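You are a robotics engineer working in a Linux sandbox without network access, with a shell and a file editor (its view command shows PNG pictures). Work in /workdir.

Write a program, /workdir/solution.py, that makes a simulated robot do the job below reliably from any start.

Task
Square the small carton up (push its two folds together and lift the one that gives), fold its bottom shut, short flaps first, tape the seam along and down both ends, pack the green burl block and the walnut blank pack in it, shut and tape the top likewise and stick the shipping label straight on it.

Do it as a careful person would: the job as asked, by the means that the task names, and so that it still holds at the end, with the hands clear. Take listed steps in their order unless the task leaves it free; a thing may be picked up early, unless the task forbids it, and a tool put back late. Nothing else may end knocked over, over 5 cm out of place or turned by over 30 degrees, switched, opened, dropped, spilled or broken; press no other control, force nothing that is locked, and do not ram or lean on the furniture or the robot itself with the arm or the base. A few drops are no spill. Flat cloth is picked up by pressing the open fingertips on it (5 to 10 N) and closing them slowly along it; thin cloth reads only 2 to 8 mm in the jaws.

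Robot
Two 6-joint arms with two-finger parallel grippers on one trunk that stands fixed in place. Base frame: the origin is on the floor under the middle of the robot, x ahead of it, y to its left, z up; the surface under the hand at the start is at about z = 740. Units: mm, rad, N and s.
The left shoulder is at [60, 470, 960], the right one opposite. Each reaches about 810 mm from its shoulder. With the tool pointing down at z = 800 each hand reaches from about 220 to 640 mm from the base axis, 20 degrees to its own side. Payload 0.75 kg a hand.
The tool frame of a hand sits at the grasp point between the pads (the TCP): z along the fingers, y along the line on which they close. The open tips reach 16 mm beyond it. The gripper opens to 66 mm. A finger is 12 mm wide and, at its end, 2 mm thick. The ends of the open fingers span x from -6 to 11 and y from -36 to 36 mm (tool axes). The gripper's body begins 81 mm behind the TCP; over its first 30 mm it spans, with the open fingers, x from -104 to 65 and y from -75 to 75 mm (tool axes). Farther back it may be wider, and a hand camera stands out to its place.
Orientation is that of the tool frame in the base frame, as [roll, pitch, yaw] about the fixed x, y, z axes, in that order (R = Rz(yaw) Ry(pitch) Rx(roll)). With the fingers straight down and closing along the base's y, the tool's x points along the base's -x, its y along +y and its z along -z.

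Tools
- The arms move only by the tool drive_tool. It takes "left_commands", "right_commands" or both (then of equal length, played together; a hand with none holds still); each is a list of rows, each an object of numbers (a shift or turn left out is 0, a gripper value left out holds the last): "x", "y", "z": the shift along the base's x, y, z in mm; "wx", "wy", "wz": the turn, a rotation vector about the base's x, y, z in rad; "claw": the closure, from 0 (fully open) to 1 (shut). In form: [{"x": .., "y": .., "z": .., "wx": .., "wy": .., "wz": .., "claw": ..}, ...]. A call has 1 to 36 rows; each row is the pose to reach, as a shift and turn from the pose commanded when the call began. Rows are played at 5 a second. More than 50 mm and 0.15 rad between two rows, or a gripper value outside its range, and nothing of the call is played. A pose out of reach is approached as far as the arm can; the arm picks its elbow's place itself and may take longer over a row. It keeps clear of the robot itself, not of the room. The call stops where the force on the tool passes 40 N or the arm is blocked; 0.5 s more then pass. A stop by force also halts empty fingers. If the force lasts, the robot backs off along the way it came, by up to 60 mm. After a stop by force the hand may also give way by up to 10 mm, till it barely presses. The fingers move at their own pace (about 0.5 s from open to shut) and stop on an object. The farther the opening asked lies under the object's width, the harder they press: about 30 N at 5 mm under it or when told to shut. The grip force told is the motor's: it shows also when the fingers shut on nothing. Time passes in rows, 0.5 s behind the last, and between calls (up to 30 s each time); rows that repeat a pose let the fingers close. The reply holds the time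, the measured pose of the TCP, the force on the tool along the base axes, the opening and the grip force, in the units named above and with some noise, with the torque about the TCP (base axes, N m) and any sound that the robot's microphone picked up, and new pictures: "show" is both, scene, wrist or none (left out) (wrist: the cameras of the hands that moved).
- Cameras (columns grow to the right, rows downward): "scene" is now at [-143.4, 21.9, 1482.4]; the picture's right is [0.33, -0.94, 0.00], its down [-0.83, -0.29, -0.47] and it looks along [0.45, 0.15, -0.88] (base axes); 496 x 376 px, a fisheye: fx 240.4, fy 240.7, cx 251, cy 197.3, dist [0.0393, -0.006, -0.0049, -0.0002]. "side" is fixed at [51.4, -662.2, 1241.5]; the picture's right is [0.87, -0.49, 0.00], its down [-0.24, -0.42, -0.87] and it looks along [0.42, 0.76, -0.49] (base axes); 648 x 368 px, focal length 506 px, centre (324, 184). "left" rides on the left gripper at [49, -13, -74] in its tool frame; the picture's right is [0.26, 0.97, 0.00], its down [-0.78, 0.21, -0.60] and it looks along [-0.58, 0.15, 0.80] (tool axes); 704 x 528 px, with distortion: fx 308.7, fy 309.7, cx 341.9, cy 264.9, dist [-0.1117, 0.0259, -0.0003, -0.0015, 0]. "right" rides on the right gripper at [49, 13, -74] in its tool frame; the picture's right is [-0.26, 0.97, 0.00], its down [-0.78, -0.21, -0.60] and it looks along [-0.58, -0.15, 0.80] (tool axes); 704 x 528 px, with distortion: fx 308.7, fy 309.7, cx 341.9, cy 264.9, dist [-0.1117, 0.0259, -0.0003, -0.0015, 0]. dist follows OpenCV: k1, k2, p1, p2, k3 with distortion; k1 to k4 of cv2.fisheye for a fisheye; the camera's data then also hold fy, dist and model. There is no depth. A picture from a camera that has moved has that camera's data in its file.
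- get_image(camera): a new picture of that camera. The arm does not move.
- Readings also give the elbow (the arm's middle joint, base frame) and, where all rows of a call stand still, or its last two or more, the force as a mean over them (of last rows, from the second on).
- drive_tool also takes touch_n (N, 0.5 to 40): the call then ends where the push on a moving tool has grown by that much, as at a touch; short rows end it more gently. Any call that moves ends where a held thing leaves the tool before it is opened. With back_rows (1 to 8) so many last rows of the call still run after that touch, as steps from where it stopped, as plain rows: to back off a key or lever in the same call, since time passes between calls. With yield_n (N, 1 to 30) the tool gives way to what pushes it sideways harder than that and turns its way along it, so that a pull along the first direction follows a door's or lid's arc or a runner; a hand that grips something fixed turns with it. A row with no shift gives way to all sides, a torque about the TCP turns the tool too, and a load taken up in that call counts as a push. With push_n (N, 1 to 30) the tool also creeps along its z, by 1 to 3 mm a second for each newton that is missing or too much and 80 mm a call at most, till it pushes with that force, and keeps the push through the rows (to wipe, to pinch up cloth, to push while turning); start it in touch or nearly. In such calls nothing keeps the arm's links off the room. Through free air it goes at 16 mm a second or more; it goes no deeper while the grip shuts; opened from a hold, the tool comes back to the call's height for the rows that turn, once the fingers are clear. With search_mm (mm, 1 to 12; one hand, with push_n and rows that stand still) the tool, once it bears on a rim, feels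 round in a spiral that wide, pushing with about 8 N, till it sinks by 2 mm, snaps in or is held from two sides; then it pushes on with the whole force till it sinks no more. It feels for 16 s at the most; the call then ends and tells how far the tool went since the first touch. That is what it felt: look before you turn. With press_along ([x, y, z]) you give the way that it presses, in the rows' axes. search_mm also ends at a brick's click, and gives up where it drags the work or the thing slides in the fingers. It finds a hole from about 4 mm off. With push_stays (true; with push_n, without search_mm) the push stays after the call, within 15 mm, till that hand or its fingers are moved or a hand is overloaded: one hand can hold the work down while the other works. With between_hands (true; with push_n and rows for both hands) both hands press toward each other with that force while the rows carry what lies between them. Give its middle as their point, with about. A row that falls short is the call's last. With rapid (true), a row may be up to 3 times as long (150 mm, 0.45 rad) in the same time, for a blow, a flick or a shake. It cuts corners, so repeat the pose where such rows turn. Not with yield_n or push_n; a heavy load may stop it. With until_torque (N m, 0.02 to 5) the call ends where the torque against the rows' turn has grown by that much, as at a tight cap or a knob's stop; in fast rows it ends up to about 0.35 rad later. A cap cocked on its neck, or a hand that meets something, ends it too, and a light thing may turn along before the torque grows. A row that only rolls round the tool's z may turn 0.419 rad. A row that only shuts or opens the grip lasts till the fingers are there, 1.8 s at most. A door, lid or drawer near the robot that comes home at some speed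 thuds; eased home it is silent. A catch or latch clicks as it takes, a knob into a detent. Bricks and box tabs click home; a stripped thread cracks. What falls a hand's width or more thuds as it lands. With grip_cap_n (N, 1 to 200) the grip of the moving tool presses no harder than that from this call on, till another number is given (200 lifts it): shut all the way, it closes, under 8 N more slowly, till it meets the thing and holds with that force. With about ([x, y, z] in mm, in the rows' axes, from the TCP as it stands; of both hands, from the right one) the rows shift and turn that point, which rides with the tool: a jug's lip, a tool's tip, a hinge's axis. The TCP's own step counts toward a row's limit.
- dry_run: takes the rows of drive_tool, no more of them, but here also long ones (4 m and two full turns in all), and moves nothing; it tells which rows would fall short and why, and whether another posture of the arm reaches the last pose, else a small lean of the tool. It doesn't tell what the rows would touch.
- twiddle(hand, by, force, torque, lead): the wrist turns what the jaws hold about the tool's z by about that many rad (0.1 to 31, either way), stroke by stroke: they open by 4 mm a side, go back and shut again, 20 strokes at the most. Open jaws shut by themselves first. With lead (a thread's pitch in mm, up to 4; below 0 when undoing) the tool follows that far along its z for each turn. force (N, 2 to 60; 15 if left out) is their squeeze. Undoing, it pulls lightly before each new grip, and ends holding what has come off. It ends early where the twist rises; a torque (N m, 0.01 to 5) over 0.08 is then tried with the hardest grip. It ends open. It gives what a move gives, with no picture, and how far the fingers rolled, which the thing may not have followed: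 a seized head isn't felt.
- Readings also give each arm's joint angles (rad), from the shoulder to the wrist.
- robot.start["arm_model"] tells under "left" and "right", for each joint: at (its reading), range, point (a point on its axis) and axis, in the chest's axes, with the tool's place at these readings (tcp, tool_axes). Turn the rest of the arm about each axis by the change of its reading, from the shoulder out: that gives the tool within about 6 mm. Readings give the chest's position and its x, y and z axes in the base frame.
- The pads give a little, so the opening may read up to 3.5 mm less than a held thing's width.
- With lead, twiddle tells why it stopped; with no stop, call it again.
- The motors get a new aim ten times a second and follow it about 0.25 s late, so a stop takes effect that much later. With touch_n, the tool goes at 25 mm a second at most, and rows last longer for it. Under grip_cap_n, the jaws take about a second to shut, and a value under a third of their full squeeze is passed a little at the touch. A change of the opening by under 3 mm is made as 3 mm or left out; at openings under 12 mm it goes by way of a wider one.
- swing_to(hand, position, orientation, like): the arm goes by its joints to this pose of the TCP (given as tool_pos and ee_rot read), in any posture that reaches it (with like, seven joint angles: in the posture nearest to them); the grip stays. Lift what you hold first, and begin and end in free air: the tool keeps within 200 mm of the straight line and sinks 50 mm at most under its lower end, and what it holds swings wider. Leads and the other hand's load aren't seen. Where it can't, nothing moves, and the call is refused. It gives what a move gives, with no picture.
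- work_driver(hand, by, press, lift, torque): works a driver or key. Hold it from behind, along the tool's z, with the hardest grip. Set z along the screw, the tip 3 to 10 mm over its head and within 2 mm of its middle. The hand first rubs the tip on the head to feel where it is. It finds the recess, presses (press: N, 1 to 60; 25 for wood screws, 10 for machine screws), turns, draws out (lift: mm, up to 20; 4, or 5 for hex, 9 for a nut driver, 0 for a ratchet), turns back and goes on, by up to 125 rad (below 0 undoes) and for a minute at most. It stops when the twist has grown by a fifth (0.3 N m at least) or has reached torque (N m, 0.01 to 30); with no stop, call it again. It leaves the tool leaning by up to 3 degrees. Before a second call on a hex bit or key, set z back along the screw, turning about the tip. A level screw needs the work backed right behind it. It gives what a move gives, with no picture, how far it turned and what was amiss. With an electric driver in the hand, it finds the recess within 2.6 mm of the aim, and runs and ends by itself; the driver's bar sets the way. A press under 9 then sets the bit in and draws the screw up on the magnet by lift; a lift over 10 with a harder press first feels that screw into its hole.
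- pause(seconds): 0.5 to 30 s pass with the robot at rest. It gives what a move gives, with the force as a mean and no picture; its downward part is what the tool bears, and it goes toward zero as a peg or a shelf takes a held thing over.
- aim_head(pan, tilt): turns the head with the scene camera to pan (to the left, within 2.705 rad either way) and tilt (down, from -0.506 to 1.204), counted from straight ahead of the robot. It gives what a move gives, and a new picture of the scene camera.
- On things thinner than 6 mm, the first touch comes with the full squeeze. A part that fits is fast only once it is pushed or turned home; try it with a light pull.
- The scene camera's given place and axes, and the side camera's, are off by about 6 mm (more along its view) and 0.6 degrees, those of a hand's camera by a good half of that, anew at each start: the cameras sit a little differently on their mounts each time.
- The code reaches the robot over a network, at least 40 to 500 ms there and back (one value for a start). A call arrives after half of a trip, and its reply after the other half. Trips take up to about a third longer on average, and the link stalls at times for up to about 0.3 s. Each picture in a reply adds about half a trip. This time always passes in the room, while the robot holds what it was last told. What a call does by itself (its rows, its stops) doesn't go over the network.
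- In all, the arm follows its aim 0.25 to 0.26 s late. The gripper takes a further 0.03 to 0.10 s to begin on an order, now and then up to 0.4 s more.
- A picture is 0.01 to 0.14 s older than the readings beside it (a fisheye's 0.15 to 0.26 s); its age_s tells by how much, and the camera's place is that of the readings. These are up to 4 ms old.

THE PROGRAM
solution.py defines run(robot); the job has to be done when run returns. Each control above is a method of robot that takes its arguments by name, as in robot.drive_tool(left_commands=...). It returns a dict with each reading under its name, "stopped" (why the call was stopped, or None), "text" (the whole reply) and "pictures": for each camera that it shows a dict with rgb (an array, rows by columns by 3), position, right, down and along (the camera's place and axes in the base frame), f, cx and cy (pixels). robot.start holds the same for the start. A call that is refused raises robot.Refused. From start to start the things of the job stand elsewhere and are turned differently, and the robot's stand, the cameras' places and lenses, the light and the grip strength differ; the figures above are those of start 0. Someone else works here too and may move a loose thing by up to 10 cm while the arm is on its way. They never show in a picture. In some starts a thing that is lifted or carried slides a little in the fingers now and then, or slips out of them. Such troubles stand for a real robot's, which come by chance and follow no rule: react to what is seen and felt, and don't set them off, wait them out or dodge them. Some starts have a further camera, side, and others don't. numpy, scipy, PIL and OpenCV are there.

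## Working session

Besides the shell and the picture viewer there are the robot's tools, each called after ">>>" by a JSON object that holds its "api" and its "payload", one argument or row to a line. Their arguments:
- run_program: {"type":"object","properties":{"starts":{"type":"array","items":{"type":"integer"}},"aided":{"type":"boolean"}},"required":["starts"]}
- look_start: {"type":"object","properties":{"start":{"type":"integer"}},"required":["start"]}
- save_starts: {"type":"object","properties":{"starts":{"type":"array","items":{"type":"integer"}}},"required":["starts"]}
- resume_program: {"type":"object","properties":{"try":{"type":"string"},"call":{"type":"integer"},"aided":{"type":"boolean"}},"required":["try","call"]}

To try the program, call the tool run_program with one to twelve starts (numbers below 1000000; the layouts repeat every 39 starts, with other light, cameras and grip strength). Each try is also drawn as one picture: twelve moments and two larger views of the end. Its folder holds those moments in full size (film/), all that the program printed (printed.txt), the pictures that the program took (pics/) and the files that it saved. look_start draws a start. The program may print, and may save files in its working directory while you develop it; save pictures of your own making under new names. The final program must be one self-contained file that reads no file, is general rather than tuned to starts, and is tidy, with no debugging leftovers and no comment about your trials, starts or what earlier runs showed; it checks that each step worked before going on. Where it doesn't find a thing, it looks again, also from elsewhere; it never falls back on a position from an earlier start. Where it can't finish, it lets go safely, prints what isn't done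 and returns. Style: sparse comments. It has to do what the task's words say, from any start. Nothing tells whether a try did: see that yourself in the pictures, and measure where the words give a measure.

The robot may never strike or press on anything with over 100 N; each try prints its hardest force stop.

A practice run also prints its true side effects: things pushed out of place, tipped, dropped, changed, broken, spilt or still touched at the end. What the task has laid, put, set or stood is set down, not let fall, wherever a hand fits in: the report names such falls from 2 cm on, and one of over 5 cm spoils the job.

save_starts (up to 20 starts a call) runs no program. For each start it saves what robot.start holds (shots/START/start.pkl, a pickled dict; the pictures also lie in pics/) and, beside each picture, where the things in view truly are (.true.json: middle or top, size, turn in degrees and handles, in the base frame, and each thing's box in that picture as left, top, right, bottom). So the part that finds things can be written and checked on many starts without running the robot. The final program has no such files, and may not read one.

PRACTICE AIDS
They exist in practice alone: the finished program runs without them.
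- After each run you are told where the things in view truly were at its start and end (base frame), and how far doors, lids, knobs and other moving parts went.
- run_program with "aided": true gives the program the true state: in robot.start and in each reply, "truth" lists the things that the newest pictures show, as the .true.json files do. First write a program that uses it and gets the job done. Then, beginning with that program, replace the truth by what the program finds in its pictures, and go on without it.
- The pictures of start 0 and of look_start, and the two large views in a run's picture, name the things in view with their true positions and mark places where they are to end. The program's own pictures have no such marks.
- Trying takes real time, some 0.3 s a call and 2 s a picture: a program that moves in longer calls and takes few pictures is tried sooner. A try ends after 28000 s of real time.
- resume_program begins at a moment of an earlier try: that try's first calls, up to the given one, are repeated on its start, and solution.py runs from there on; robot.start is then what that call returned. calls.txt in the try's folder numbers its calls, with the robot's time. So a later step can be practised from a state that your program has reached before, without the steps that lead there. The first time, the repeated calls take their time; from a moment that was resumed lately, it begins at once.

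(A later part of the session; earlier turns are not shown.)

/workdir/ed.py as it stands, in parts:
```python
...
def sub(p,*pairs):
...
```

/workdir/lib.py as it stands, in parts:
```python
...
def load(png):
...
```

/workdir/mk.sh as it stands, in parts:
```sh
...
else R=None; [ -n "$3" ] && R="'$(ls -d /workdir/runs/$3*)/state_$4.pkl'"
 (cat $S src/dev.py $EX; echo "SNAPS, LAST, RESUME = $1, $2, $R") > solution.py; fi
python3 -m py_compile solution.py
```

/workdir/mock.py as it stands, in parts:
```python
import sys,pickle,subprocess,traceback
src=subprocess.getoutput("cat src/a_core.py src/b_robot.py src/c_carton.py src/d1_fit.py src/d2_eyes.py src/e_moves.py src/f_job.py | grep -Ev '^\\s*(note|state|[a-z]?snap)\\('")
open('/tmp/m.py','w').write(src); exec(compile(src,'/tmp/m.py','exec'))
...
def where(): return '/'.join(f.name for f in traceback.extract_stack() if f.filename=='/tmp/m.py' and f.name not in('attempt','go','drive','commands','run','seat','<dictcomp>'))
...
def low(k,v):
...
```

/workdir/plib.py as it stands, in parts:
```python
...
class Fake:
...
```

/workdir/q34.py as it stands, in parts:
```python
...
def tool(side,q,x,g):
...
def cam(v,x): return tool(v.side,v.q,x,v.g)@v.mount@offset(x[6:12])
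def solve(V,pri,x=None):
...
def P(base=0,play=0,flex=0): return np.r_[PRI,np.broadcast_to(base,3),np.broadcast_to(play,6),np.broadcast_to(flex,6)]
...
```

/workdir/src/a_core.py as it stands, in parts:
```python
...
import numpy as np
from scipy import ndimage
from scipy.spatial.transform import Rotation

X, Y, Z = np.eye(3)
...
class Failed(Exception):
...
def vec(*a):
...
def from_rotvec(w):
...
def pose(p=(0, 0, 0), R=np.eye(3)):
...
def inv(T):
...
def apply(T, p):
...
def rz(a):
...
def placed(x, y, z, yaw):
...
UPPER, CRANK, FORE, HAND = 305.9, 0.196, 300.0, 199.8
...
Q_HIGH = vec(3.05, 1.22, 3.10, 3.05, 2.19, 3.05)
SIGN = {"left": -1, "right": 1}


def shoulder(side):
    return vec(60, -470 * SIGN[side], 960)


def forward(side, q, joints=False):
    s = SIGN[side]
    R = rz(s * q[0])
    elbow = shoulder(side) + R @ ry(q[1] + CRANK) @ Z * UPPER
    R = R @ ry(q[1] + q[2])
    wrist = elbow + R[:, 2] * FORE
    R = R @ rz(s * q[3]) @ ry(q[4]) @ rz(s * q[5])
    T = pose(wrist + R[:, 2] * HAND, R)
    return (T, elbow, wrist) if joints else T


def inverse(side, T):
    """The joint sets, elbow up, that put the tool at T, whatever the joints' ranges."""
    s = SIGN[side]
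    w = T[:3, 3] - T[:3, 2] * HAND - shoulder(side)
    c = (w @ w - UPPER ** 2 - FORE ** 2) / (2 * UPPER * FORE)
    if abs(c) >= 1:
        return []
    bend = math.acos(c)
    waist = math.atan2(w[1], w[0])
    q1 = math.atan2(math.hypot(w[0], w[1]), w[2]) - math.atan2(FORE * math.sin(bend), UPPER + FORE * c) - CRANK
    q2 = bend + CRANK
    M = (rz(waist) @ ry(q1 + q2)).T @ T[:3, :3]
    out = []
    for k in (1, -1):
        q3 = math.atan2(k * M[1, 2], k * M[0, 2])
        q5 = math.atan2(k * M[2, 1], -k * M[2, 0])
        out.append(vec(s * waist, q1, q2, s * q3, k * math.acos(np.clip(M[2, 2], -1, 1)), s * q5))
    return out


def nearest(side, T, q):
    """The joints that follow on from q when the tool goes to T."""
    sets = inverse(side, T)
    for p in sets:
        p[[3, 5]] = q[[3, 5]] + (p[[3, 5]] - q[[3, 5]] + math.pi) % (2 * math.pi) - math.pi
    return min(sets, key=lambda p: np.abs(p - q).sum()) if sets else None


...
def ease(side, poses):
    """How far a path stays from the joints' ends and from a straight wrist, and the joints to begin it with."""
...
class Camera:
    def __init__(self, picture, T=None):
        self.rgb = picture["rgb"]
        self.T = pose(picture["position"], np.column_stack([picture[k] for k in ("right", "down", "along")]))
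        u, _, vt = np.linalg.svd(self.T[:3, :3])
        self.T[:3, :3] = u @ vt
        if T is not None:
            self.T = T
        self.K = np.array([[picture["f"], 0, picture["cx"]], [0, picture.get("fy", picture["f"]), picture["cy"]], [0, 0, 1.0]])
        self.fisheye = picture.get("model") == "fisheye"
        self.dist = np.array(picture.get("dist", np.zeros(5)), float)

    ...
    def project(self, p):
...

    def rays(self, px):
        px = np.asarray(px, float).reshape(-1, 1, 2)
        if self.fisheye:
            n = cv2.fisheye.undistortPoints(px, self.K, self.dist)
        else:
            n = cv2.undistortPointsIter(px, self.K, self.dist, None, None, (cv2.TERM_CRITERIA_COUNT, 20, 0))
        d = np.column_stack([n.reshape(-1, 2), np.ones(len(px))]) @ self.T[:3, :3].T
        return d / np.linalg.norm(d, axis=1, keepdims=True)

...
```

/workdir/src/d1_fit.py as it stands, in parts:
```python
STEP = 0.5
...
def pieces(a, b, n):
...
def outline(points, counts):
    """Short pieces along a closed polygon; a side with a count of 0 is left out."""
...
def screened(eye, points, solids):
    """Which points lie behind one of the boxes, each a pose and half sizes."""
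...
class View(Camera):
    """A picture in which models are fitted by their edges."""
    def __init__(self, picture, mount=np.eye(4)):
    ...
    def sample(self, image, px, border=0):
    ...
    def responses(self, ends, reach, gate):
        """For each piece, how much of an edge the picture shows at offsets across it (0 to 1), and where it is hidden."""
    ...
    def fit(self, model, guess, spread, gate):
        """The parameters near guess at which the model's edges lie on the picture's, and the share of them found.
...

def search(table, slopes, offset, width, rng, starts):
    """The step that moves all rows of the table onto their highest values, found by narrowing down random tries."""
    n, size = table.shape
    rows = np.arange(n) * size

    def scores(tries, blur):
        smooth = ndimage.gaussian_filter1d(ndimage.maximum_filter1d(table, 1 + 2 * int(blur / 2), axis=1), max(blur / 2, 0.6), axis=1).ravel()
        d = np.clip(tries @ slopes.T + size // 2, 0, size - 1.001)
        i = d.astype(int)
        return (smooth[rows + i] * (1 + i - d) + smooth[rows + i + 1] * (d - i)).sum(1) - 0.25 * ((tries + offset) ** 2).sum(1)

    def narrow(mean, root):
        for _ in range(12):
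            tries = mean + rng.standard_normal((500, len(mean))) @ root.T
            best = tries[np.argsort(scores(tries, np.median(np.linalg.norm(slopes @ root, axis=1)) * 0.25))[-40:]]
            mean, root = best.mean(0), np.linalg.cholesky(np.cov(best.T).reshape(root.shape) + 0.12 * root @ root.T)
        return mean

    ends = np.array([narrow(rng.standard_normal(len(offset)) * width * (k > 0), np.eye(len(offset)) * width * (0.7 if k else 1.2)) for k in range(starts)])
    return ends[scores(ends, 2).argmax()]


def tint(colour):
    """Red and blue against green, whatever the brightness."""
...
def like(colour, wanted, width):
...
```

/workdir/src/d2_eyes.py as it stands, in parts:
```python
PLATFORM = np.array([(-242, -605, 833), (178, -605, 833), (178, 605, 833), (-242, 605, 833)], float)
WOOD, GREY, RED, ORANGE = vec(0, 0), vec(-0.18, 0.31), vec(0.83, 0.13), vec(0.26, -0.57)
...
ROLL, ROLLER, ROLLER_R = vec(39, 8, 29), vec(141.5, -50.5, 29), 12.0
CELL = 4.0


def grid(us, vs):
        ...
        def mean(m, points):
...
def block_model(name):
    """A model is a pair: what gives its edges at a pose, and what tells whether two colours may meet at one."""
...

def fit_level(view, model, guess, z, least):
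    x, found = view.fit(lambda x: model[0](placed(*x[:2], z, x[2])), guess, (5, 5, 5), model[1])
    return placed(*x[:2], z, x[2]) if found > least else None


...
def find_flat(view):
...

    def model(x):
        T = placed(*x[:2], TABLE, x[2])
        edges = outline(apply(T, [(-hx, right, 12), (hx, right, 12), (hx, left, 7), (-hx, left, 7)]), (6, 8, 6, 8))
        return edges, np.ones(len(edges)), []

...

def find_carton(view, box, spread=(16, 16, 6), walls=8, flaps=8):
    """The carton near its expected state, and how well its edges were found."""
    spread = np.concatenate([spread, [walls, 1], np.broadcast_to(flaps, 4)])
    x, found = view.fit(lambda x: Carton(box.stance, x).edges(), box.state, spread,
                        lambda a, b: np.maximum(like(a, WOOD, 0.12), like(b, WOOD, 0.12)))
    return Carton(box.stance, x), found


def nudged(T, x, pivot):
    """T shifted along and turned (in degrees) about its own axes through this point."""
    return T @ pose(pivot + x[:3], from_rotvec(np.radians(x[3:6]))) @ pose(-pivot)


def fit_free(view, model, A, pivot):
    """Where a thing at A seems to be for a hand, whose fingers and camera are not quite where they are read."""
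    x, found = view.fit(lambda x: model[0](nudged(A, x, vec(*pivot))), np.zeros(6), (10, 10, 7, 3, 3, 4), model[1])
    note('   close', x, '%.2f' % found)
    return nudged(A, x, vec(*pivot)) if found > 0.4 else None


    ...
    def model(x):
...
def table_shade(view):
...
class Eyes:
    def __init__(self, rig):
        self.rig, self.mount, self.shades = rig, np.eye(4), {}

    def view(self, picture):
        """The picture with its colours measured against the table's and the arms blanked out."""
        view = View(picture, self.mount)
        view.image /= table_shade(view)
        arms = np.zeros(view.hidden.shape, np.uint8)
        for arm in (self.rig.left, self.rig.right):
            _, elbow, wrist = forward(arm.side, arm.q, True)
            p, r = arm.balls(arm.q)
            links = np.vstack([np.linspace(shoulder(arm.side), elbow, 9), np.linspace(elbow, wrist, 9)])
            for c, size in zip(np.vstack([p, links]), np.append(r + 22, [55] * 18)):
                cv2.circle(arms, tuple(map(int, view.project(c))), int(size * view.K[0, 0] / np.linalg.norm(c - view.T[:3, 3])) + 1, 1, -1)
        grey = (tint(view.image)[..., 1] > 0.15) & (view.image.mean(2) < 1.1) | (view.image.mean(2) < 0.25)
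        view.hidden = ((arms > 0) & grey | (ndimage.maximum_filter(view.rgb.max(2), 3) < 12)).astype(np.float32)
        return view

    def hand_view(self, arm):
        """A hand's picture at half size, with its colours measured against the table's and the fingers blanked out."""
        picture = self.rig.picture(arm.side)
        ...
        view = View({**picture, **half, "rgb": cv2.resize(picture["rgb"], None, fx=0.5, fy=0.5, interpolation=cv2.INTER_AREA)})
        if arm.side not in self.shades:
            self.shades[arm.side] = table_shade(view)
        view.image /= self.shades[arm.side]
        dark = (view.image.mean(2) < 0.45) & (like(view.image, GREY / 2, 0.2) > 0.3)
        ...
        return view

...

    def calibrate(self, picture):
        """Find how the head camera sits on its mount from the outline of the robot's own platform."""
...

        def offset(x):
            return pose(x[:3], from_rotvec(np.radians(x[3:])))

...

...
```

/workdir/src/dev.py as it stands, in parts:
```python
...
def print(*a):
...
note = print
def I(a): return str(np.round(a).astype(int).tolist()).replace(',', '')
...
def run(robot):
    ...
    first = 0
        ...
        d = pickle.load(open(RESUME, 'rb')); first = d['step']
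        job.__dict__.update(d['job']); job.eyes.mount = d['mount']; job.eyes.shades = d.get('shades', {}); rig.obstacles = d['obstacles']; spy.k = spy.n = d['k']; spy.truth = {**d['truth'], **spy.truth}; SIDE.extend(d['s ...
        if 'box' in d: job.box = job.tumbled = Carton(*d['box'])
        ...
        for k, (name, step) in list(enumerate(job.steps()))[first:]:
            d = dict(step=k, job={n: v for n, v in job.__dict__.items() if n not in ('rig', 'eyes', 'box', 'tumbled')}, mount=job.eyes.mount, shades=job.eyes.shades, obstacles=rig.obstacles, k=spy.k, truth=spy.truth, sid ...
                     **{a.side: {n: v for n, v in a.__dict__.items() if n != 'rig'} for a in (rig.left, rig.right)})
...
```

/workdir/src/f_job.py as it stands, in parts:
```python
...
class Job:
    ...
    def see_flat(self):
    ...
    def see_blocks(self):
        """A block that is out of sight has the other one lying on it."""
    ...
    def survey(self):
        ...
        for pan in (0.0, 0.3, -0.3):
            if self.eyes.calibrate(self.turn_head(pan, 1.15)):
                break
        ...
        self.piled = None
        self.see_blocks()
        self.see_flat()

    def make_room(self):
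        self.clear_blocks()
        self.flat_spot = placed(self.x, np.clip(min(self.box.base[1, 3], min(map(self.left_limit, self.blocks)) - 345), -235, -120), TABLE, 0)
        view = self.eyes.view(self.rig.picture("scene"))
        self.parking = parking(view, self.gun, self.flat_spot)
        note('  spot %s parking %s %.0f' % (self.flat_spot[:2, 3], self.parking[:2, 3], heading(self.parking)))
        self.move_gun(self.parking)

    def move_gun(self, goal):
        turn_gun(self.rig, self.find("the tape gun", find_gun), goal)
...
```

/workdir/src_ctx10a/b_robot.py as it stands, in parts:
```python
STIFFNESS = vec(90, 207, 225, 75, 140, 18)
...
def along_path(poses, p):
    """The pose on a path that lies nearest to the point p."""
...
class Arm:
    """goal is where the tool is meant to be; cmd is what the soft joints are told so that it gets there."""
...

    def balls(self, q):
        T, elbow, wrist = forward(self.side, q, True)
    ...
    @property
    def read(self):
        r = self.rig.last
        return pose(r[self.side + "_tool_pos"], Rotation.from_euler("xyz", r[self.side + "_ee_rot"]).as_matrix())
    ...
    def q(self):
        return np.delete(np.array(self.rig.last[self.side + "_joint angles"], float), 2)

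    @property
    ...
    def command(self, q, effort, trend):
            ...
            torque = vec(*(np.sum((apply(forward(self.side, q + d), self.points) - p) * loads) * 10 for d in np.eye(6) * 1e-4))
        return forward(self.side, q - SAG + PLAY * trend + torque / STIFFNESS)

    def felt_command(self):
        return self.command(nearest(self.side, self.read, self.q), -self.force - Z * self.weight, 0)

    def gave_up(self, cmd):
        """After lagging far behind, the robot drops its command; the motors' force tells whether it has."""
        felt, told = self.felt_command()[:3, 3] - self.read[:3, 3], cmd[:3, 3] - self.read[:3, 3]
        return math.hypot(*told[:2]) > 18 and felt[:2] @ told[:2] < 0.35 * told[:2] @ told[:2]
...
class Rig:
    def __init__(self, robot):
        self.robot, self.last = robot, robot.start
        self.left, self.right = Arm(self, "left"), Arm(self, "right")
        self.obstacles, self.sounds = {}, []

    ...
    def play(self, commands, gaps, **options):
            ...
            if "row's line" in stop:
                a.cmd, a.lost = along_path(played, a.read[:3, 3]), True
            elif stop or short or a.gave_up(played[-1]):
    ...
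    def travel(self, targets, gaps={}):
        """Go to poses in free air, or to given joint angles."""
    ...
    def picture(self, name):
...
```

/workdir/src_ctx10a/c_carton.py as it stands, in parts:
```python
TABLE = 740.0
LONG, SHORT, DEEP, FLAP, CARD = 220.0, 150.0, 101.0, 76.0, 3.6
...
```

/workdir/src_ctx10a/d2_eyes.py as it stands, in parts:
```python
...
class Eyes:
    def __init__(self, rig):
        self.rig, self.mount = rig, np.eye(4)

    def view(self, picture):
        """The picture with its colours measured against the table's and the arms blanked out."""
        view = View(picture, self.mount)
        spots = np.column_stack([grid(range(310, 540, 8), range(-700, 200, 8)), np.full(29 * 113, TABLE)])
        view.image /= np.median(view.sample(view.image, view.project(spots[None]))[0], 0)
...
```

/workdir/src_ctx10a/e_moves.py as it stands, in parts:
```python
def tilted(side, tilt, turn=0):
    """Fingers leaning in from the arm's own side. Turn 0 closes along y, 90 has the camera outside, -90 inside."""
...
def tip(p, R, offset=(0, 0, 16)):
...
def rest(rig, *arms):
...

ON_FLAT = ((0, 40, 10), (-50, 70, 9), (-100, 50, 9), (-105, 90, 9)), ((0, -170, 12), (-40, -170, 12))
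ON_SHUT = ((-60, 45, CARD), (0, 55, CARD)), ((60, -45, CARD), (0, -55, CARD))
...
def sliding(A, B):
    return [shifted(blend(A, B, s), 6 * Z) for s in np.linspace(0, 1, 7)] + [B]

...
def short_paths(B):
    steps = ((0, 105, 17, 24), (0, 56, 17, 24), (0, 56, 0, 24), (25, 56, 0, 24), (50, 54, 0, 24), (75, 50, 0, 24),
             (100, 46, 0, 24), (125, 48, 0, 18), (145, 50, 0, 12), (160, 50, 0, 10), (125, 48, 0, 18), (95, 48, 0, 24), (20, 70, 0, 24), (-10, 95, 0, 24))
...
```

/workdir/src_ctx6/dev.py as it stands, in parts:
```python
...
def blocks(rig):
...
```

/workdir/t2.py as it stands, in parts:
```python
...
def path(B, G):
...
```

```bash
cd /workdir && cat > /tmp/a.py <<'E'
import sys; sys.path.insert(0,'/workdir')
from q34 import *
for s in (3,22,9,5,6):
    st=pickle.load(open(f'/workdir/shots/{s}/start.pkl','rb')); rig=Rig(Fake(st))
    m=st['arm_model']['right']; print(s,st['chest position'],m['point'][:2],*[(a.read-forward(a.side,a.q))[:3,3] for a in (rig.left,rig.right)])
for d,side,V,x in pickle.load(open('/tmp/S.pkl','rb')):
    W=[]
    for dd in V: v=View.__new__(View); v.__dict__.update(dd); W.append(v)
    y,c=solve(W,P(12),x); y0,c0=solve(W,P(0),x)
    st=pickle.load(open('/workdir/shots/%s/start.pkl'%d.split('start')[1],'rb')); q=getattr(Rig(Fake(st)),side).q
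    print(d[-7:],side,'%.0f'%c,y[:6].round(1),y[12:15],'err at start',(tool(side,q,y,0)-forward(side,q))[:3,3], 'mean err',np.mean([(tool(side,v.q,y,0)-forward(side,v.q))[:3,3] for v in W],0))
    print('    diff',*[(tool(side,v.q,y,0)-tool(side,v.q,y0,0))[:3,3].round().astype(int) for v in W])
E
python3 /tmp/a.py
```

```text
3 [0.3, 0.0, 960.1] [[60.0, -470.0, -48.1], [60.0, -470.0, 0.0]] [-0.  -0.1 -0.6] [ 0.2 -0.5 -0.4]
22 [-0.0, 0.0, 960.0] [[60.0, -470.0, -48.0], [60.0, -470.0, 0.0]] [-0.1 -0.3  0.2] [ 0.2  0.  -0.1]
9 [0.1, -0.2, 960.1] [[60.0, -470.0, -48.0], [60.0, -470.0, 0.0]] [-0.   0.1  0.2] [-0.1 -0.5 -0.5]
5 [-0.0, 0.1, 960.1] [[60.0, -470.0, -48.1], [60.0, -470.0, 0.0]] [-0.1  0.4 -0.2] [-0.2  0.5  0. ]
6 [0.1, 0.0, 960.1] [[60.0, -470.0, -48.0], [60.0, -470.0, 0.0]] [ 0.1 -0.5  0.4] [ 0.1 -0.1  0. ]
start22 left 54 [-0.1 -0.1 -0.2  1.9  1.5 -1.3] [ 8.2  6.2 -1.6] err at start [1.1 6.7 0.2] mean err [3.6 5.4 2.3]
    diff [1 2 0] [1 1 0] [2 1 0] [1 1 0] [1 0 0] [2 0 0]
start22 right 49 [ 1.  -0.1 -0.9 -4.8 -2.3 -3. ] [-17.6   3.5  -3.6] err at start [-2.6  3.1  2.3] mean err [-11.4  -3.1  -7. ]
    diff [-4  1  3] [-5 -2  1] [-6 -1 -1] [-4 -5  0] [-4 -4  0] [-7 -8 -4]
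_start3 left 57 [-0.6  0.3 -0.3  1.7 -2.2 -4.3] [-9.   2.4  2.7] err at start [-4.2 -5.5  2. ] mean err [2.4 0.6 4.5]
    diff [-2 -1  0] [-2  1 -1] [-1 -1  0] [-1 -1  0] [-1  0  0] [-1  1  0]
_start3 right 45 [ 1.5  1.2 -1.2 -5.8  0.4 -2.1] [-3.7  1.9  2.2] err at start [5.9 0.4 0.2] mean err [-5.7 -2.2 -6.2]
    diff [0 1 1] [0 1 0] [ 0  1 -1] [0 0 1] [0 0 0] [-1 -1 -1]
_start9 left 54 [ 0.3 -0.2 -0.2 -0.3 -2.2  1. ] [-7.1  2.4 -2.1] err at start [-3.  -4.9  0.6] mean err [-1.9 -1.6  1.5]
    diff [-2  0 -1] [-2  2 -2] [-1  0 -1] [-2  0 -1] [-2  1 -1] [-1  1 -1]
_start9 right 47 [-1.1  0.2 -0.3  1.9 -1.  -0.8] [-7.9  2.6  2.4] err at start [-3.1  4.7  2.6] mean err [ 0.2 -0.3  4.3]
    diff [0 2 1] [-1  1  0] [-1  1 -2] [-1 -1  1] [-1 -1  0] [-3 -2 -2]
```

```bash
cd /workdir && python3 - <<'E'
s=open('q31.py').read()
a=s.index("def flat_model"); b=s.index("def offset")
s=s[:a]+'''def flat_model():
    hx, left, right = DEEP / 2 + FLAP, LONG / 2, -LONG / 2 - SHORT
    half = np.array([(DEEP / 2, right, 12), (DEEP / 2, right + 3, 12), (hx, right + 3, 12), (hx, left - SHORT, 12),
                     (hx, left - SHORT, CARD), (hx, left - 3, CARD), (hx, left - 3, 7), (DEEP / 2, left - 3, 7), (DEEP / 2, left, 7)])
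    counts = [0, 3, 8, 0, 5, 0, 3, 0]
    edges = outline(np.vstack([half, half[::-1] * (-1, 1, 1)]), counts + [4] + counts[::-1] + [4])
    return lambda T: (apply(T, edges), 1, []), lambda a, b: like(b, WOOD, 0.1) * (b.mean(-1) > a.mean(-1)) * 1.5
'''+s[b:]
open('q31.py','w').write(s)
E
python3 q34.py | grep -v -E 'play|flex'; cat > /tmp/b.py <<'E'
import sys; sys.path.insert(0,'/workdir')
from q34 import *
acc={}
for d,side,V,x in pickle.load(open('/tmp/S.pkl','rb')):
    W=[]; tru=load(d)[2]
    for dd in V: v=View.__new__(View); v.__dict__.update(dd); W.append(v)
    y,c=solve(W,P(8),x)
    for v in W:
        r=resid(cam(v,y),v,v.M)/v.M[:,7]*np.linalg.norm(v.M[:,:3]-cam(v,y)[:3,3],axis=1)/155
        for k,(m,T) in enumerate(world(tru)):
            D=np.linalg.norm(v.M[:,None,:3]-m[0](T)[0].mean(1),axis=2)
            for i in np.where(D.min(1)<0.01)[0]: acc.setdefault((k,int(D[i].argmin())),[]).append(r[i])
for k in range(5): print(k,' '.join('%d:%.1f/%.1f'%(i,np.median(a),np.std(a)) for (kk,i),a in sorted(acc.items()) if kk==k and len(a)>5))
E
python3 /tmp/b.py
```

```text
start22 left
  offs 50 [-0.9  0.  -0.1  2.1  1.4 -2.3] [-2.  1.  5.] []
  base 39 [ 0.  -0.1  0.2  1.9  1.3 -1.1] [-1.5  1.1  5.2] [11.1  5.6  0. ]
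start22 right
  offs 61 [ 2.1 -1.6  2.3 -4.8 -3.8 -2.3] [ 1.   0.6 -1.1] []
  base 43 [ 1.5  0.2 -0.5 -4.8 -2.6 -2.7] [ 1.5  0.4 -0.5] [-12.3   2.7  -1. ]
_start3 left
  offs 44 [-0.2 -0.9  1.3  2.  -2.4 -4. ] [-0.1  4.   2.3] []
  base 41 [-0.5  0.   0.1  1.9 -2.2 -4.2] [-0.2  3.8  2.5] [-6.8  1.7  1.6]
_start3 right
  offs 40 [ 2.1  0.6 -0.7 -5.8  0.3 -1.5] [-1.1 -1.4 -5.3] []
  base 35 [ 1.5  0.7 -0.6 -5.9  0.3 -2.2] [-1.1 -1.4 -5.6] [-1.8  5.4  0.9]
_start9 left
  offs 47 [ 0.5 -1.   1.3 -0.1 -2.5  1.1] [ 1.2 -0.2  4.3] []
  base 40 [ 0.4 -0.2 -0.1 -0.3 -2.3  1.1] [ 1.2 -0.5  4.6] [-5.8  3.3 -1.6]
_start9 right
  offs 49 [-0.5 -1.   1.1  1.9 -1.4 -0.4] [0.7 2.8 1.8] []
  base 37 [-1.2  0.2 -0.4  1.9 -1.  -0.9] [0.9 2.6 2.1] [-8.8  3.7  0.9]
0 0:0.1/0.9 1:0.1/1.0 2:0.1/1.1 3:0.2/0.8 4:0.2/0.7 5:0.2/0.6 6:0.1/0.5 7:0.2/0.5 8:0.2/0.5 9:0.2/0.7 10:0.3/0.9 11:1.4/2.6 12:0.4/2.6 13:0.0/2.3 14:-0.3/2.2 15:-0.7/2.1 16:0.3/1.2 17:0.4/1.7 18:0.2/0.8 19:-1.1/1.1 20:-0.1/1.0 21:-0.2/1.1 22:-0.1/1.0 23:-0.0/1.9 24:0.0/0.8 25:0.1/0.7 26:0.2/1.7 27:-0.2/1.8 28:-1.2/2.5 29:-0.5/2.6 30:0.2/3.0 31:0.1/0.6 32:0.1/0.5 33:0.2/0.5 34:0.2/0.6 35:-0.3/0.7 36:-0.3/0.7 37:-0.1/1.1 38:-0.1/1.0 39:1.2/1.0 40:0.2/0.9 41:0.1/0.9 42:0.3/0.7 43:0.1/0.9 44:-0.3/1.0 45:0.0/1.0
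1 2:-0.1/0.6 3:-0.0/0.6 4:-0.1/1.2 12:1.4/1.1 13:2.8/1.5 14:2.7/1.5 15:1.4/1.0 18:0.0/0.8 19:-0.0/0.3
2 1:4.0/4.6 2:4.7/4.2 3:5.0/3.1 4:6.2/3.7 5:3.9/2.8 12:-0.4/1.5 13:-1.6/1.5 14:-0.0/1.0 15:0.6/1.3 16:1.3/2.9 17:1.5/2.4 18:2.2/4.1 19:-0.0/4.1 20:0.4/1.5 21:-0.1/3.0 22:-2.0/3.7 24:-2.6/1.4 25:0.6/3.5 26:3.4/2.5 27:3.4/5.2 28:4.1/1.7 29:3.6/2.3 30:2.1/1.5 31:2.2/1.9 32:-2.0/2.7 33:-2.0/1.8 38:2.3/1.5 39:2.2/1.7 40:1.8/1.3 41:0.9/2.1 43:-0.6/3.9 44:-3.2/4.1 45:-3.2/4.3 46:-3.1/3.7 47:-3.6/2.1 48:-2.2/1.3 49:-2.3/1.7
3 0:-0.1/1.2 1:-0.9/2.8 2:-0.9/2.7 3:-3.2/2.4 4:-0.3/1.0 5:0.5/1.5 6:0.4/2.1 14:0.3/0.9 15:0.1/0.8 16:0.0/3.6 17:0.0/0.5 18:0.0/1.2 19:-0.1/1.1 20:-0.2/1.0 21:-0.5/0.7 22:0.1/1.5 23:0.5/0.8 24:0.1/0.8 25:-0.1/2.0 26:-0.1/3.5 27:-0.0/3.2 28:0.9/3.8 29:-0.5/0.8 30:-0.3/1.8 31:0.1/1.6
4 0:-0.7/1.0 1:-0.7/5.0 2:-0.5/1.7 3:-1.8/3.7 4:-1.0/3.2 5:0.1/1.2 14:-0.3/0.8 15:0.3/1.5 17:-0.8/0.7 18:0.1/2.0 19:-0.0/0.9 20:0.3/1.1 21:-1.0/5.6 22:0.8/3.1 23:0.9/1.2 24:0.2/4.9 25:0.2/5.9 26:-0.2/3.0 27:-3.5/5.2 28:-0.0/2.6 30:-0.3/1.4
```

```bash
cd /workdir && cp -r src src_ctx11a && cat ed.py && cat > /tmp/e.py <<'E'
import sys; sys.path.insert(0,'/workdir')
from ed import *
sub('src/a_core.py',
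("from scipy import ndimage\n","from scipy import ndimage\nfrom scipy.optimize import least_squares\n"),
('''SIGN = {"left": -1, "right": 1}
''','''SIGN = {"left": -1, "right": 1}
# How far each arm's six joints and its shoulder are from where the robot believes them; calibration fills this in.
AS_READ = np.zeros(9)
errors = dict.fromkeys(SIGN, AS_READ)
'''),
('''def forward(side, q, joints=False):
    s = SIGN[side]
    R = rz(s * q[0])
    elbow = shoulder(side) + R''','''def forward(side, q, joints=False, error=None):
    s, error = SIGN[side], errors[side] if error is None else error
    q = q + error[:6]
    R = rz(s * q[0])
    elbow = shoulder(side) + error[6:] + R'''),
("def inverse(side, T):","def inverse(side, T, error=None):"),
('''    s = SIGN[side]
    w = T[:3, 3] - T[:3, 2] * HAND - shoulder(side)
''','''    s, error = SIGN[side], errors[side] if error is None else error
    w = T[:3, 3] - T[:3, 2] * HAND - shoulder(side) - error[6:]
'''),
("-1, 1)), s * q5))","-1, 1)), s * q5) - error[:6])"),
("def nearest(side, T, q):","def nearest(side, T, q, error=None):"),
("    sets = inverse(side, T)\n    for p","    sets = inverse(side, T, error)\n    for p"),
("    def __init__(self, picture, T=None):","    def __init__(self, picture):"),
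("        if T is not None:\n            self.T = T\n",""))
s=open('src/a_core.py').read(); s=s[:s.index("\n    def rays(")]; open('src/a_core.py','w').write(s)
sub('src/b_robot.py',
('''    def read(self):
        r = self.rig.last''','''    def raw(self):
        r = self.rig.last'''),
('''        return np.delete(np.array(self.rig.last[self.side + "_joint angles"], float), 2)
''','''        return self.joints_at(self.raw)

    @property
    def read(self):
        return forward(self.side, self.q)
'''),
('''    def balls(self, q):''','''    def joints_at(self, raw):
        rough = np.delete(np.array(self.rig.last[self.side + "_joint angles"], float), 2)
        q = nearest(self.side, raw, rough, AS_READ)
        return rough if q is None else q

    def balls(self, q):'''),
("PLAY * trend + torque / STIFFNESS)","PLAY * trend + torque / STIFFNESS, error=AS_READ)"),
("self.command(nearest(self.side, self.read, self.q), -self.force","self.command(self.q, -self.force"),
("self.felt_command()[:3, 3] - self.read[:3, 3], cmd[:3, 3] - self.read[:3, 3]","(self.felt_command() - self.raw)[:3, 3], (cmd - self.raw)[:3, 3]"),
("along_path(played, a.read[:3, 3])","along_path(played, a.raw[:3, 3])"),
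("        self.robot, self.last = robot, robot.start\n","        self.robot, self.last = robot, robot.start\n        errors.update(left=AS_READ, right=AS_READ)\n"))
sub('src/d1_fit.py',
('''

def search(table''','''
    def sightings(self, model, T, reach=3):
        """Rows of: a point on an edge of the model, the pixel at which it shows, the edge's normal there and a weight."""
        edges, _, solids = model[0](T)
        edges = edges[~screened(self.T[:3, 3], edges.mean(1), solids)]
        ends, middles = self.project(edges), edges.mean(1)
        response, hidden, normal = self.responses(ends, reach, model[1])
        weight = response.max(1) * ~hidden.any(1) * np.clip(np.linalg.norm(ends[:, 1] - ends[:, 0], axis=1) / 10, 0, 1)
        pixels = self.project(middles) + normal * (response.argmax(1) * STEP - reach)[:, None]
        return np.column_stack([middles, pixels, normal, weight])[weight > 0.3]

    def misses(self, T, sightings):
        """By how many pixels a camera at T would see these edges elsewhere."""
        return ((self.pixels(apply(inv(T), sightings[:, :3])) - sightings[:, 3:5]) * sightings[:, 5:7]).sum(1) * sightings[:, 7]

    def locate(self, model, T, spread, pivot=np.zeros(3)):
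        """The nudge that brings the camera to where it sees the model at T as the picture shows it."""
        return self.fit(lambda x: model[0](self.T @ inv(nudged(self.T, x, pivot)) @ T), np.zeros(6), spread, model[1])


def nudged(T, x, pivot=np.zeros(3)):
    """T shifted along and turned (in degrees) about its own axes through this point."""
    return T @ pose(pivot + x[:3], from_rotvec(np.radians(x[3:6]))) @ pose(-pivot)


def search(table'''))
f='src/d2_eyes.py'
s=open(f).read()
a=s.index("def nudged"); b=s.index("def fit_free"); s=s[:a]+s[b:]
a=s.index("\n    def model(x):\n        T = placed(*x[:2], TABLE, x[2])"); b=s.index("def find_carton")
s=s[:a]+"    return fit_level(view, flat_model(), guess, TABLE, 0.4, (5, 5, 2)) if score > 0.2 else None\n\n\n"+s[b:]
a=s.index("    def calibrate(self, picture):")
s=s[:a]+'''    def calibrate_head(self, picture):
        """Find how the head camera sits on its mount from the outline of the robot's own platform."""
        view, edges = self.view(picture), outline(PLATFORM, (10, 30, 10, 30))
        shade = np.median(view.sample(view.image, view.project(pieces((100, -300, 833), (100, 300, 833), 30))).reshape(-1, 3), 0)

        def gate(a, b):
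            level = np.exp(-(np.log(b.mean(-1) / shade.mean() + 1e-3) / 0.5) ** 4)
            return level * like(b, tint(shade), 0.07) * np.clip((tint(b) - tint(a))[..., 1] / 0.06, 0, 1)

        x, found = view.locate((lambda T: (apply(T, edges), 1, []), gate), np.eye(4), (4, 4, 7, 0.5, 0.5, 0.5))
        self.mount = nudged(self.mount, x)
        return found > 0.6

    def calibrate_arm(self, side, views, marks):
        """Find the errors of an arm and its camera from its views of things at known places, the first of them the flat carton."""
        def tool(view, x):
            return forward(side, view.q, error=x[:9] * ARM_SPREAD) @ pose(R=from_rotvec(x[9:] * 0.006))

        nudges = []
        for view in views:
            hidden, view.hidden = view.hidden, 0 * view.hidden
            nudges.append(view.locate(finger_model(side), forward(side, view.q), (2, 2, 3.5, 0.3, 0.3, 0.3))[0])
            view.hidden = hidden
        mount, x = nudged(self.hand_mounts[side], np.median(nudges, 0)), np.zeros(12)
        wrist, seen = apply(inv(mount), -HAND * Z), {}
        for view in views:
            nudge, found = view.locate(*marks[0], (7, 7, 7, 3, 3, 3), wrist)
            view.T = nudged(view.T, nudge, wrist)
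            if found > 0.5:
                seen[view] = view.sightings(*marks[0], 2)
        for loss in ("soft_l1", "cauchy", "cauchy"):
            x = least_squares(lambda x: np.concatenate([v.misses(tool(v, x) @ mount, s) for v, s in seen.items()] + [x]), x, loss=loss, f_scale=0.7).x
            for view in views:
                view.T = tool(view, x) @ mount
                seen[view] = np.vstack([view.sightings(*mark) for mark in marks])
        agreeing = [np.sum(np.abs(v.misses(v.T, s)) < 0.7) for v, s in seen.items()]
        note('  calibrated', side, np.degrees(x[:6] * ARM_SPREAD[:6]), x[6:9] * ARM_SPREAD[6:], np.median(nudges, 0)[:3], I(agreeing), I([len(s) for s in seen.values()]))
        if sum(n > 15 for n in agreeing) < 3:
            raise Failed(f"the {side} hand's camera doesn't find the carton")
        errors[side], self.hand_mounts[side] = x[:9] * ARM_SPREAD, pose(R=from_rotvec(x[9:] * 0.006)) @ mount
'''
open(f,'w').write(s)
sub(f,("CELL = 4.0\n","CELL = 4.0\nARM_SPREAD = vec(*np.radians([1, 1, 1, 3, 3, 3]), 8, 8, 5)\n"),
('''def fit_level(view, model, guess, z, least):
    x, found = view.fit(lambda x: model[0](placed(*x[:2], z, x[2])), guess, (5, 5, 5), model[1])''','''def flat_model():
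    hx, left, right = DEEP / 2 + FLAP, LONG / 2, -LONG / 2 - SHORT
    half = np.array([(DEEP / 2, right, 12), (DEEP / 2, right + 3, 12), (hx, right + 3, 12), (hx, left - SHORT, 12),
                     (hx, left - SHORT, CARD), (hx, left - 3, CARD), (hx, left - 3, 7), (DEEP / 2, left - 3, 7), (DEEP / 2, left, 7)])
    counts = [0, 3, 8, 0, 5, 0, 3, 0]
    edges = outline(np.vstack([half, half[::-1] * (-1, 1, 1)]), counts + [4] + counts[::-1] + [4])
    return lambda T: (apply(T, edges), 1, []), lambda a, b: like(b, WOOD, 0.1) * (b.mean(-1) > a.mean(-1)) * 1.5


def finger_model(side):
    """The outline of the open fingers as the hand's own camera sees it."""
    lines = [(((x, 33 * s, -40), (-2, 33 * s, 12)), ((10.2, 38 * s, 10), (16, 52 * s, -20))) for s, x in ((SIGN[side], -5.7), (-SIGN[side], -13.1))]
    edges = np.vstack([pieces(*line, 6) for pair in lines for line in pair])
    return lambda T: (apply(T, edges), 1, []), lambda a, b: (np.minimum(a, b).mean(-1) < 0.45) * (np.maximum(a, b).mean(-1) > 0.4) * 0.3


def fit_level(view, model, guess, z, least, spread=(5, 5, 5)):
    x, found = view.fit(lambda x: model[0](placed(*x[:2], z, x[2])), guess, spread, model[1])'''),
('''        self.rig, self.mount, self.shades = rig, np.eye(4), {}
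''','''        self.rig, self.mount = rig, np.eye(4)
        views = {arm: View(rig.picture(arm.side)) for arm in (rig.left, rig.right)}
        self.shades = {arm.side: table_shade(view) for arm, view in views.items()}
        self.told_mounts = {arm.side: inv(arm.raw) @ view.T for arm, view in views.items()}
        self.hand_mounts = dict(self.told_mounts)
'''),
('''        if arm.side not in self.shades:
            self.shades[arm.side] = table_shade(view)
''','''        view.q = arm.joints_at(view.T @ inv(self.told_mounts[arm.side]))
        view.T = forward(arm.side, view.q) @ self.hand_mounts[arm.side]
'''),
('''box.state, spread,
                        lambda a, b: np.maximum(like(a, WOOD, 0.12), like(b, WOOD, 0.12)))''','box.state, spread, card_colour)'))
sub('src/e_moves.py',
('''ON_FLAT = ''','''GAZES = {"left": ((25, 90), (35, 45), (30, 0), (45, -45), (70, -90)), "right": ((15, 90), (20, 0), (45, 0), (45, -90), (70, -90))}


def gazes(side, p):
    """Poses, with the wrist bent in many ways, in which a hand's camera looks at the point p."""
    poses = [tip(p, tilted(side, *angles), (-62, 0, 237)) for angles in GAZES[side]]
    return [T for T in poses if ease(side, [T])[0] > 0]


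ON_FLAT = '''),
("6 * Z) for s in np.linspace(0, 1, 7)] + [B]","14 * Z) for s in np.linspace(0, 1, 7)] + [B]"),
("steps = ((0, 105, 17, 24)","steps = ((0, 94, 17, 24)"))
sub('src/f_job.py',
('''        for arm in (self.rig.left, self.rig.right):
            self.eyes.hand_view(arm)
''',''),("self.eyes.calibrate(","self.eyes.calibrate_head("),
('''        self.see_blocks()
        self.see_flat()

''','''        self.see_blocks()
        C = self.see_flat().base
        marks = [(flat_model(), C)] + [(block_model(name), A) for name, A in self.blocks.items()]
        for arm, y in ((self.rig.left, -15), (self.rig.right, -75)):
            views = []
            for T in gazes(arm.side, apply(C, y * Y)):
                self.rig.travel({arm: T}, {arm: 66})
                views.append(self.eyes.hand_view(arm))
            rest(self.rig, arm)
            self.eyes.calibrate_arm(arm.side, views, marks)

'''))
sub('src/dev.py',
("job.eyes.mount = d['mount']; job.eyes.shades = d.get('shades', {});","job.eyes.__dict__.update(d['eyes']); errors.update(d['errors']);"),
("mount=job.eyes.mount, shades=job.eyes.shades,","eyes={n: v for n, v in job.eyes.__dict__.items() if n != 'rig'}, errors=errors,"),
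("spy.k = spy.n = d['k'];","spy.k = spy.n = d['k'] + 2;"))
E
python3 /tmp/e.py && ./mk.sh 1 11 && cat mock.py | head -120; cat mockall.sh mf.sh
```

```text
import os
def sub(p,*pairs):
    p=next(q for q in ('/workdir/src/'+p,'/workdir/'+p) if os.path.exists(q)); s=open(p).read()
    for a,b in pairs:
        if s.count(a)!=1: print('!!! NOT APPLIED',s.count(a),a[:70]); continue
        s=s.replace(a,b)
    open(p,'w').write(s)
def func(p,name,text):
    """replace a def (top level or method) by text"""
    import re
    p='/workdir/src/'+p; s=open(p).read()
    m=re.search(r'^( *)def %s\(.*\n(?:(?:\1 .*)?\n)*'%name,s+'\n',re.M)
    old=m[0].rstrip('\n'); open(p,'w').write(s.replace(old,text.strip('\n')))
import sys,pickle,subprocess,traceback
src=subprocess.getoutput("cat src/a_core.py src/b_robot.py src/c_carton.py src/d1_fit.py src/d2_eyes.py src/e_moves.py src/f_job.py | grep -Ev '^\\s*(note|state|[a-z]?snap)\\('")
open('/tmp/m.py','w').write(src); exec(compile(src,'/tmp/m.py','exec'))
np.set_printoptions(precision=1,suppress=True,linewidth=200)
LAY=pickle.load(open('layouts.pkl','rb')); W={}; rng=np.random.default_rng(int(sys.argv[1]))
class Bot:
    class Refused(Exception): pass
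    def __init__(s,st): s.start=st
    def __getattr__(s,n): return lambda **a: {'pictures':{'scene':None,'left':None,'right':None}}
_init=Arm.__init__; _read,_q=Arm.read,Arm.q
def init(a,rig,side): a.rig,a.side=rig,side; a._q=_q.fget(a); a.goal=_read.fget(a); a._g=66; _init(a,rig,side)
Arm.__init__=init; Arm.read=property(lambda a:a.goal); Arm.q=property(lambda a:a._q); Arm.force=property(lambda a:-getattr(a,'effort',NO_FORCE)); Arm.opening=property(lambda a:a._g)
def where(): return '/'.join(f.name for f in traceback.extract_stack() if f.filename=='/tmp/m.py' and f.name not in('attempt','go','drive','commands','run','seat','<dictcomp>'))
_commands=Arm.commands
def commands(a,steps):
    out=_commands(a,steps); a._way=[]
    for T,_ in steps: a._q=nearest(a.side,T,a._q); a._way.append(a._q)
    return out
Arm.commands=commands
def low(k,v):
    k=k+' '+where()
    k=k.replace('tip_over/','').replace('fetch/','').replace('square_up/','')
    if v<W['low'].get(k,1e9): W['low'][k]=v
def play(rig,cmds,gaps,**o):
    n=len(next(iter(cmds.values()))); W['t']+=n/5+0.8; job=W['job']
    ways={a:a._way if a in cmds else [a._q]*n for a in (rig.left,rig.right)}
    for i in range(n):
        (p,r),(c,s)=(a.balls(w[i]) for a,w in ways.items())
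        d=(np.linalg.norm(p[:,None]-c,axis=2)-r[:,None]-s).min()
        if d<(-16 if 'fold_long' in where() or 'straddle' in where() else -3): low('arms',d)
        for a,(p,r) in zip(ways,((p,r),(c,s))):
            if a not in cmds: continue
            if margin(ways[a][i])<0.03: low('margin '+a.side,100*margin(ways[a][i]))
            boxes={'feeder':job.feeder[0],'tongue':job.feeder[1],'platform':(pose((-32,0,783)),vec(210,605,50))} if hasattr(job,'feeder') else {}
            if 'label' in where(): boxes.pop('tongue')
            if not any(k in where() for k in('take_block','put')): boxes.update({n[:5]:block_box(n,A) for n,A in W['blocks'].items()})
            for k,b in boxes.items():
                d=(outside(p,*b)-r).min()
                if d<3: low(k+' '+a.side,d)
    for a,g in gaps.items():
        if g is not None: a._g=g or (2 if 'flap' in where() or 'label' in where() else 22)
    if 'touch_n' in o:
        for a in cmds: a.goal=shifted(a.goal,-14*Z)
        return 'as much as was asked'
    return ''
Rig.play=play
def swing(rig,a,T,like=None): a.lost=False
Rig.swing=swing
Eyes.view=lambda e,p:None; Eyes.calibrate=lambda e,p:True
def jitter(T,mm=6,deg=2.5): return placed(*(T[:2,3]+rng.normal(0,mm,2)),T[2,3],heading(T)+rng.normal(0,deg))
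find_table_edge=lambda v:{200:230,250:264,300:312}[W['edge']]; find_label=lambda v:W['label']; find_gun=lambda v:W['gun']; find_flat=lambda v:W['flat']
def find_block(v,n,floor,*a): A=W['blocks'].get(n); return A if A is not None and abs(A[2,3]-floor)<5 else None
def find_carton(v,box,**k):
    if 'see_tube' in where(): return Carton.at('lying',W['flat'],angle=W.get('angle',2)),0.8
    if box.stance=='lying' and box.angle<9: return box,0.8
    return Carton.at(box.stance,jitter(box.base,3,1.2),box.flaps,box.angle if box.angle<60 else 90),0.8 if box.stance!='lying' or not 'tip_over' in where() else 0.6
def wrap(name,after):
    f=globals()[name]
    def g(*a,**k): r=f(*a,**k); after(*a,**k); return r
    globals()[name]=g
wrap('drag',lambda rig,C,D,p,b,o=0:W.update(flat=jitter(shifted(D,10*Y),4,1.5))); wrap('turn_gun',lambda rig,A,B:W.update(gun=jitter(B,3,2)))
wrap('crack_open',lambda *a:W.update(angle=18,flat=shifted(W['flat'],14*Y))); wrap('overbend',lambda *a:W.update(angle=90,flat=shifted(W['flat'],18*Y)))
_fetch=Job.fetch
def fetch(j,n): _fetch(j,n); W['blocks'].pop(n); W['held']=n
Job.fetch=fetch
def put(rig,path):
    if 'clear_blocks' in where(): W['pl']=1; (n,A),=W['blocks'].items(); W['blocks'][W['held']]=shifted(A,BLOCKS[n][0][2]*Z)
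wrap('put_block',put)
press_roller=lambda rig,way,f:-16*way*-1
class V:
    hidden=np.zeros((2,2)); image=np.ones((2,2,3))
    def project(s,p): return p
    def sample(s,m,p): return (p[...,0]>W['edge']).astype(float)
_parking=parking; parking=lambda v,A,C:_parking(V(),A,C)
exec(open('mock_extra.py').read())
for s in map(int,sys.argv[2:] or range(39)):
    W.clear(); W.update(LAY[s],low={},t=0); W['blocks']=dict(W['blocks']); job=W['job']=Job(Bot(W['start'])); out=[]
    for name,step in job.steps():
        try: step()
        except Failed as e:
            out.append('FAIL %s in %s'%(e,'/'.join(f.name for f in traceback.extract_tb(e.__traceback__)[1:-1]))); break
    print(s,'P'*bool(W.get('pl')),*out,*('%s %.0f;'%(k.replace('seal/',''),v) for k,v in W['low'].items()))
#!/bin/bash
cd /workdir; (python3 mock.py ${1:-1} $(seq 0 19) > /tmp/m1.txt 2>&1 & python3 mock.py ${1:-1} $(seq 20 38) > /tmp/m2.txt 2>&1; wait); cat /tmp/m1.txt /tmp/m2.txt
#!/bin/bash
# mf.sh pattern: mock findings that match
python3 - "$1" <<'P'
import re,sys
for l in open('/tmp/all.txt'):
    n,_,r=l.partition(' '); h=[x.strip() for x in r.split(';') if re.search(sys.argv[1],x)]
    if h: print(n,'; '.join(h)[:260])
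P
```

```bash
cd /workdir && python3 - <<'E'
import sys; sys.path.insert(0,'/workdir')
from ed import *
sub('mock.py',("_read,_q=Arm.read,Arm.q","_read,_q=Arm.raw,Arm.q"),
("Eyes.calibrate=lambda e,p:True","Eyes.calibrate_head=lambda e,p:True; Eyes.__init__=lambda e,rig:setattr(e,'rig',rig); Eyes.hand_view=lambda e,a:None; Eyes.calibrate_arm=lambda e,s,v,m:len(v)<4 and low('views '+s,len(v))"))
E
cat mock_extra.py; ./mockall.sh > /tmp/all.txt; ./mf.sh 'FAIL|Error|survey'
```

```text
Eyes.held_gun=lambda e,T,box:T
10 P views left survey 3
12 P feeder left survey/travel 2
15 P tongue left survey/travel 1
16 tongue left survey/travel -2
21 feeder left survey/travel -1; tongue left survey/travel -2
22 P feeder left survey/travel -1; tongue left survey/travel -1; views left survey 3
27 FAIL the left hand can't reach [ 237. -135. 1028.] in shut_bottom/shut/fold_short_flaps/approach
30 P views left survey 3
35 P views left survey 3
38 P tongue left survey/travel -0
```

>>> {"api": "run_program", "payload": {
  "starts": [3],
  "aided": true
}}

```text
start 3: the program ran to its end; ended at 864 s after 425 calls; force stops 0; side effects: none; picture: runs/082_start3/film.png
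truly, at the start (base frame, mm): small carton middle [395.0, -135.0, 742.0], turned -90.0 degrees; green burl block middle [372.0, 79.0, 757.0], turned 9.0 degrees; small carton inside top [350.0, -135.0, 818.0], turned -90.0 degrees; walnut blank pack middle [317.0, 241.0, 751.0], turned 10.0 degrees; shipping label middle [505.0, 140.0, 815.0], turned -90.0 degrees; small carton left bottom flap middle [310.0, -100.0, 748.0], turned to 0.0 degrees (shut 90.0, open 0.0); small carton front bottom flap middle [306.0, -135.0, 742.0], turned to 0.0 degrees (shut 90.0, open 0.0); small carton left wall middle [395.0, -100.0, 748.0], turned to 2.0 degrees (shut 90.0, open 0.0); small carton back bottom flap middle [306.0, -285.0, 751.0], turned to 0.0 degrees (shut 90.0, open 0.0); small carton left top flap middle [480.0, -100.0, 748.0], turned to 0.0 degrees (shut 90.0, open 0.0); small carton back wall middle [395.0, -285.0, 751.0], turned to 178.0 degrees (shut 90.0, open 0.0); small carton front top flap middle [484.0, -135.0, 742.0], turned to 0.0 degrees (shut 90.0, open 0.0); maple pen blank middle [347.0, 315.0, 785.0], turned -90.0 degrees; small carton right bottom flap middle [310.0, -320.0, 744.0], turned to -0.0 degrees (shut 90.0, open 0.0); label feeder middle [531.0, 140.0, 777.0], turned -90.0 degrees; small carton back top flap middle [484.0, -285.0, 751.0], turned to 0.0 degrees (shut 90.0, open 0.0)
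truly, at the end (base frame, mm): small carton middle [264.0, -118.0, 792.0], turned 143.0 degrees; shipping label middle [286.0, -77.0, 845.0], turned -126.0 degrees; maple pen blank middle [347.0, 405.0, 785.0], turned -90.0 degrees; maple pen blank middle [347.0, 360.0, 785.0], turned -90.0 degrees; black dial gauge middle [347.0, 550.0, 787.0], turned -90.0 degrees; inlet valve middle [342.0, 492.0, 774.0], turned -90.0 degrees; maple pen blank middle [347.0, 315.0, 785.0], turned -90.0 degrees; blue sealing ring middle [281.0, 331.0, 767.0], turned -90.0 degrees; fittings board middle [315.0, 440.0, 755.0], turned -90.0 degrees; red tape gun middle [432.0, -544.0, 769.0], turned 6.0 degrees; chamber lid middle [512.0, 480.0, 760.0], turned -90.0 degrees; small carton front top flap middle [287.0, -88.0, 843.0], turned to 90.4 degrees (shut 90.0, open 0.0); small carton left top flap middle [367.0, -101.0, 838.0], turned to 91.6 degrees (shut 90.0, open 0.0); small carton left wall middle [398.0, -124.0, 792.0], turned to 88.2 degrees (shut 90.0, open 0.0)
truly, parts that move: small carton left bottom flap turns from 90 (shut) to 0 (open) degrees: 0 at the start, 0 to 143 on the way, 89.7 at the end; small carton front bottom flap turns from 90 (shut) to 0 (open) degrees: 0 at the start, 0 to 90.4 on the way, 90 at the end; small carton left wall turns from 90 (shut) to 0 (open) degrees: 2 at the start, 2 to 135 on the way, 88.2 at the end; small carton back bottom flap turns from 90 (shut) to 0 (open) degrees: 0 at the start, -4.4 to 90.3 on the way, 90 at the end; small carton left top flap turns from 90 (shut) to 0 (open) degrees: 0 at the start, 0 to 146.5 on the way, 91.6 at the end; small carton back wall turns from 90 (shut) to 0 (open) degrees: 178 at the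 start, 45 to 178 on the way, 91.8 at the end; small carton front top flap turns from 90 (shut) to 0 (open) degrees: 0 at the start, -76.4 to 90.6 on the way, 90.4 at the end; small carton right bottom flap turns from 90 (shut) to 0 (open) degrees: -0 at the start, -0 to 145.9 on the way, 89.7 at the end
```

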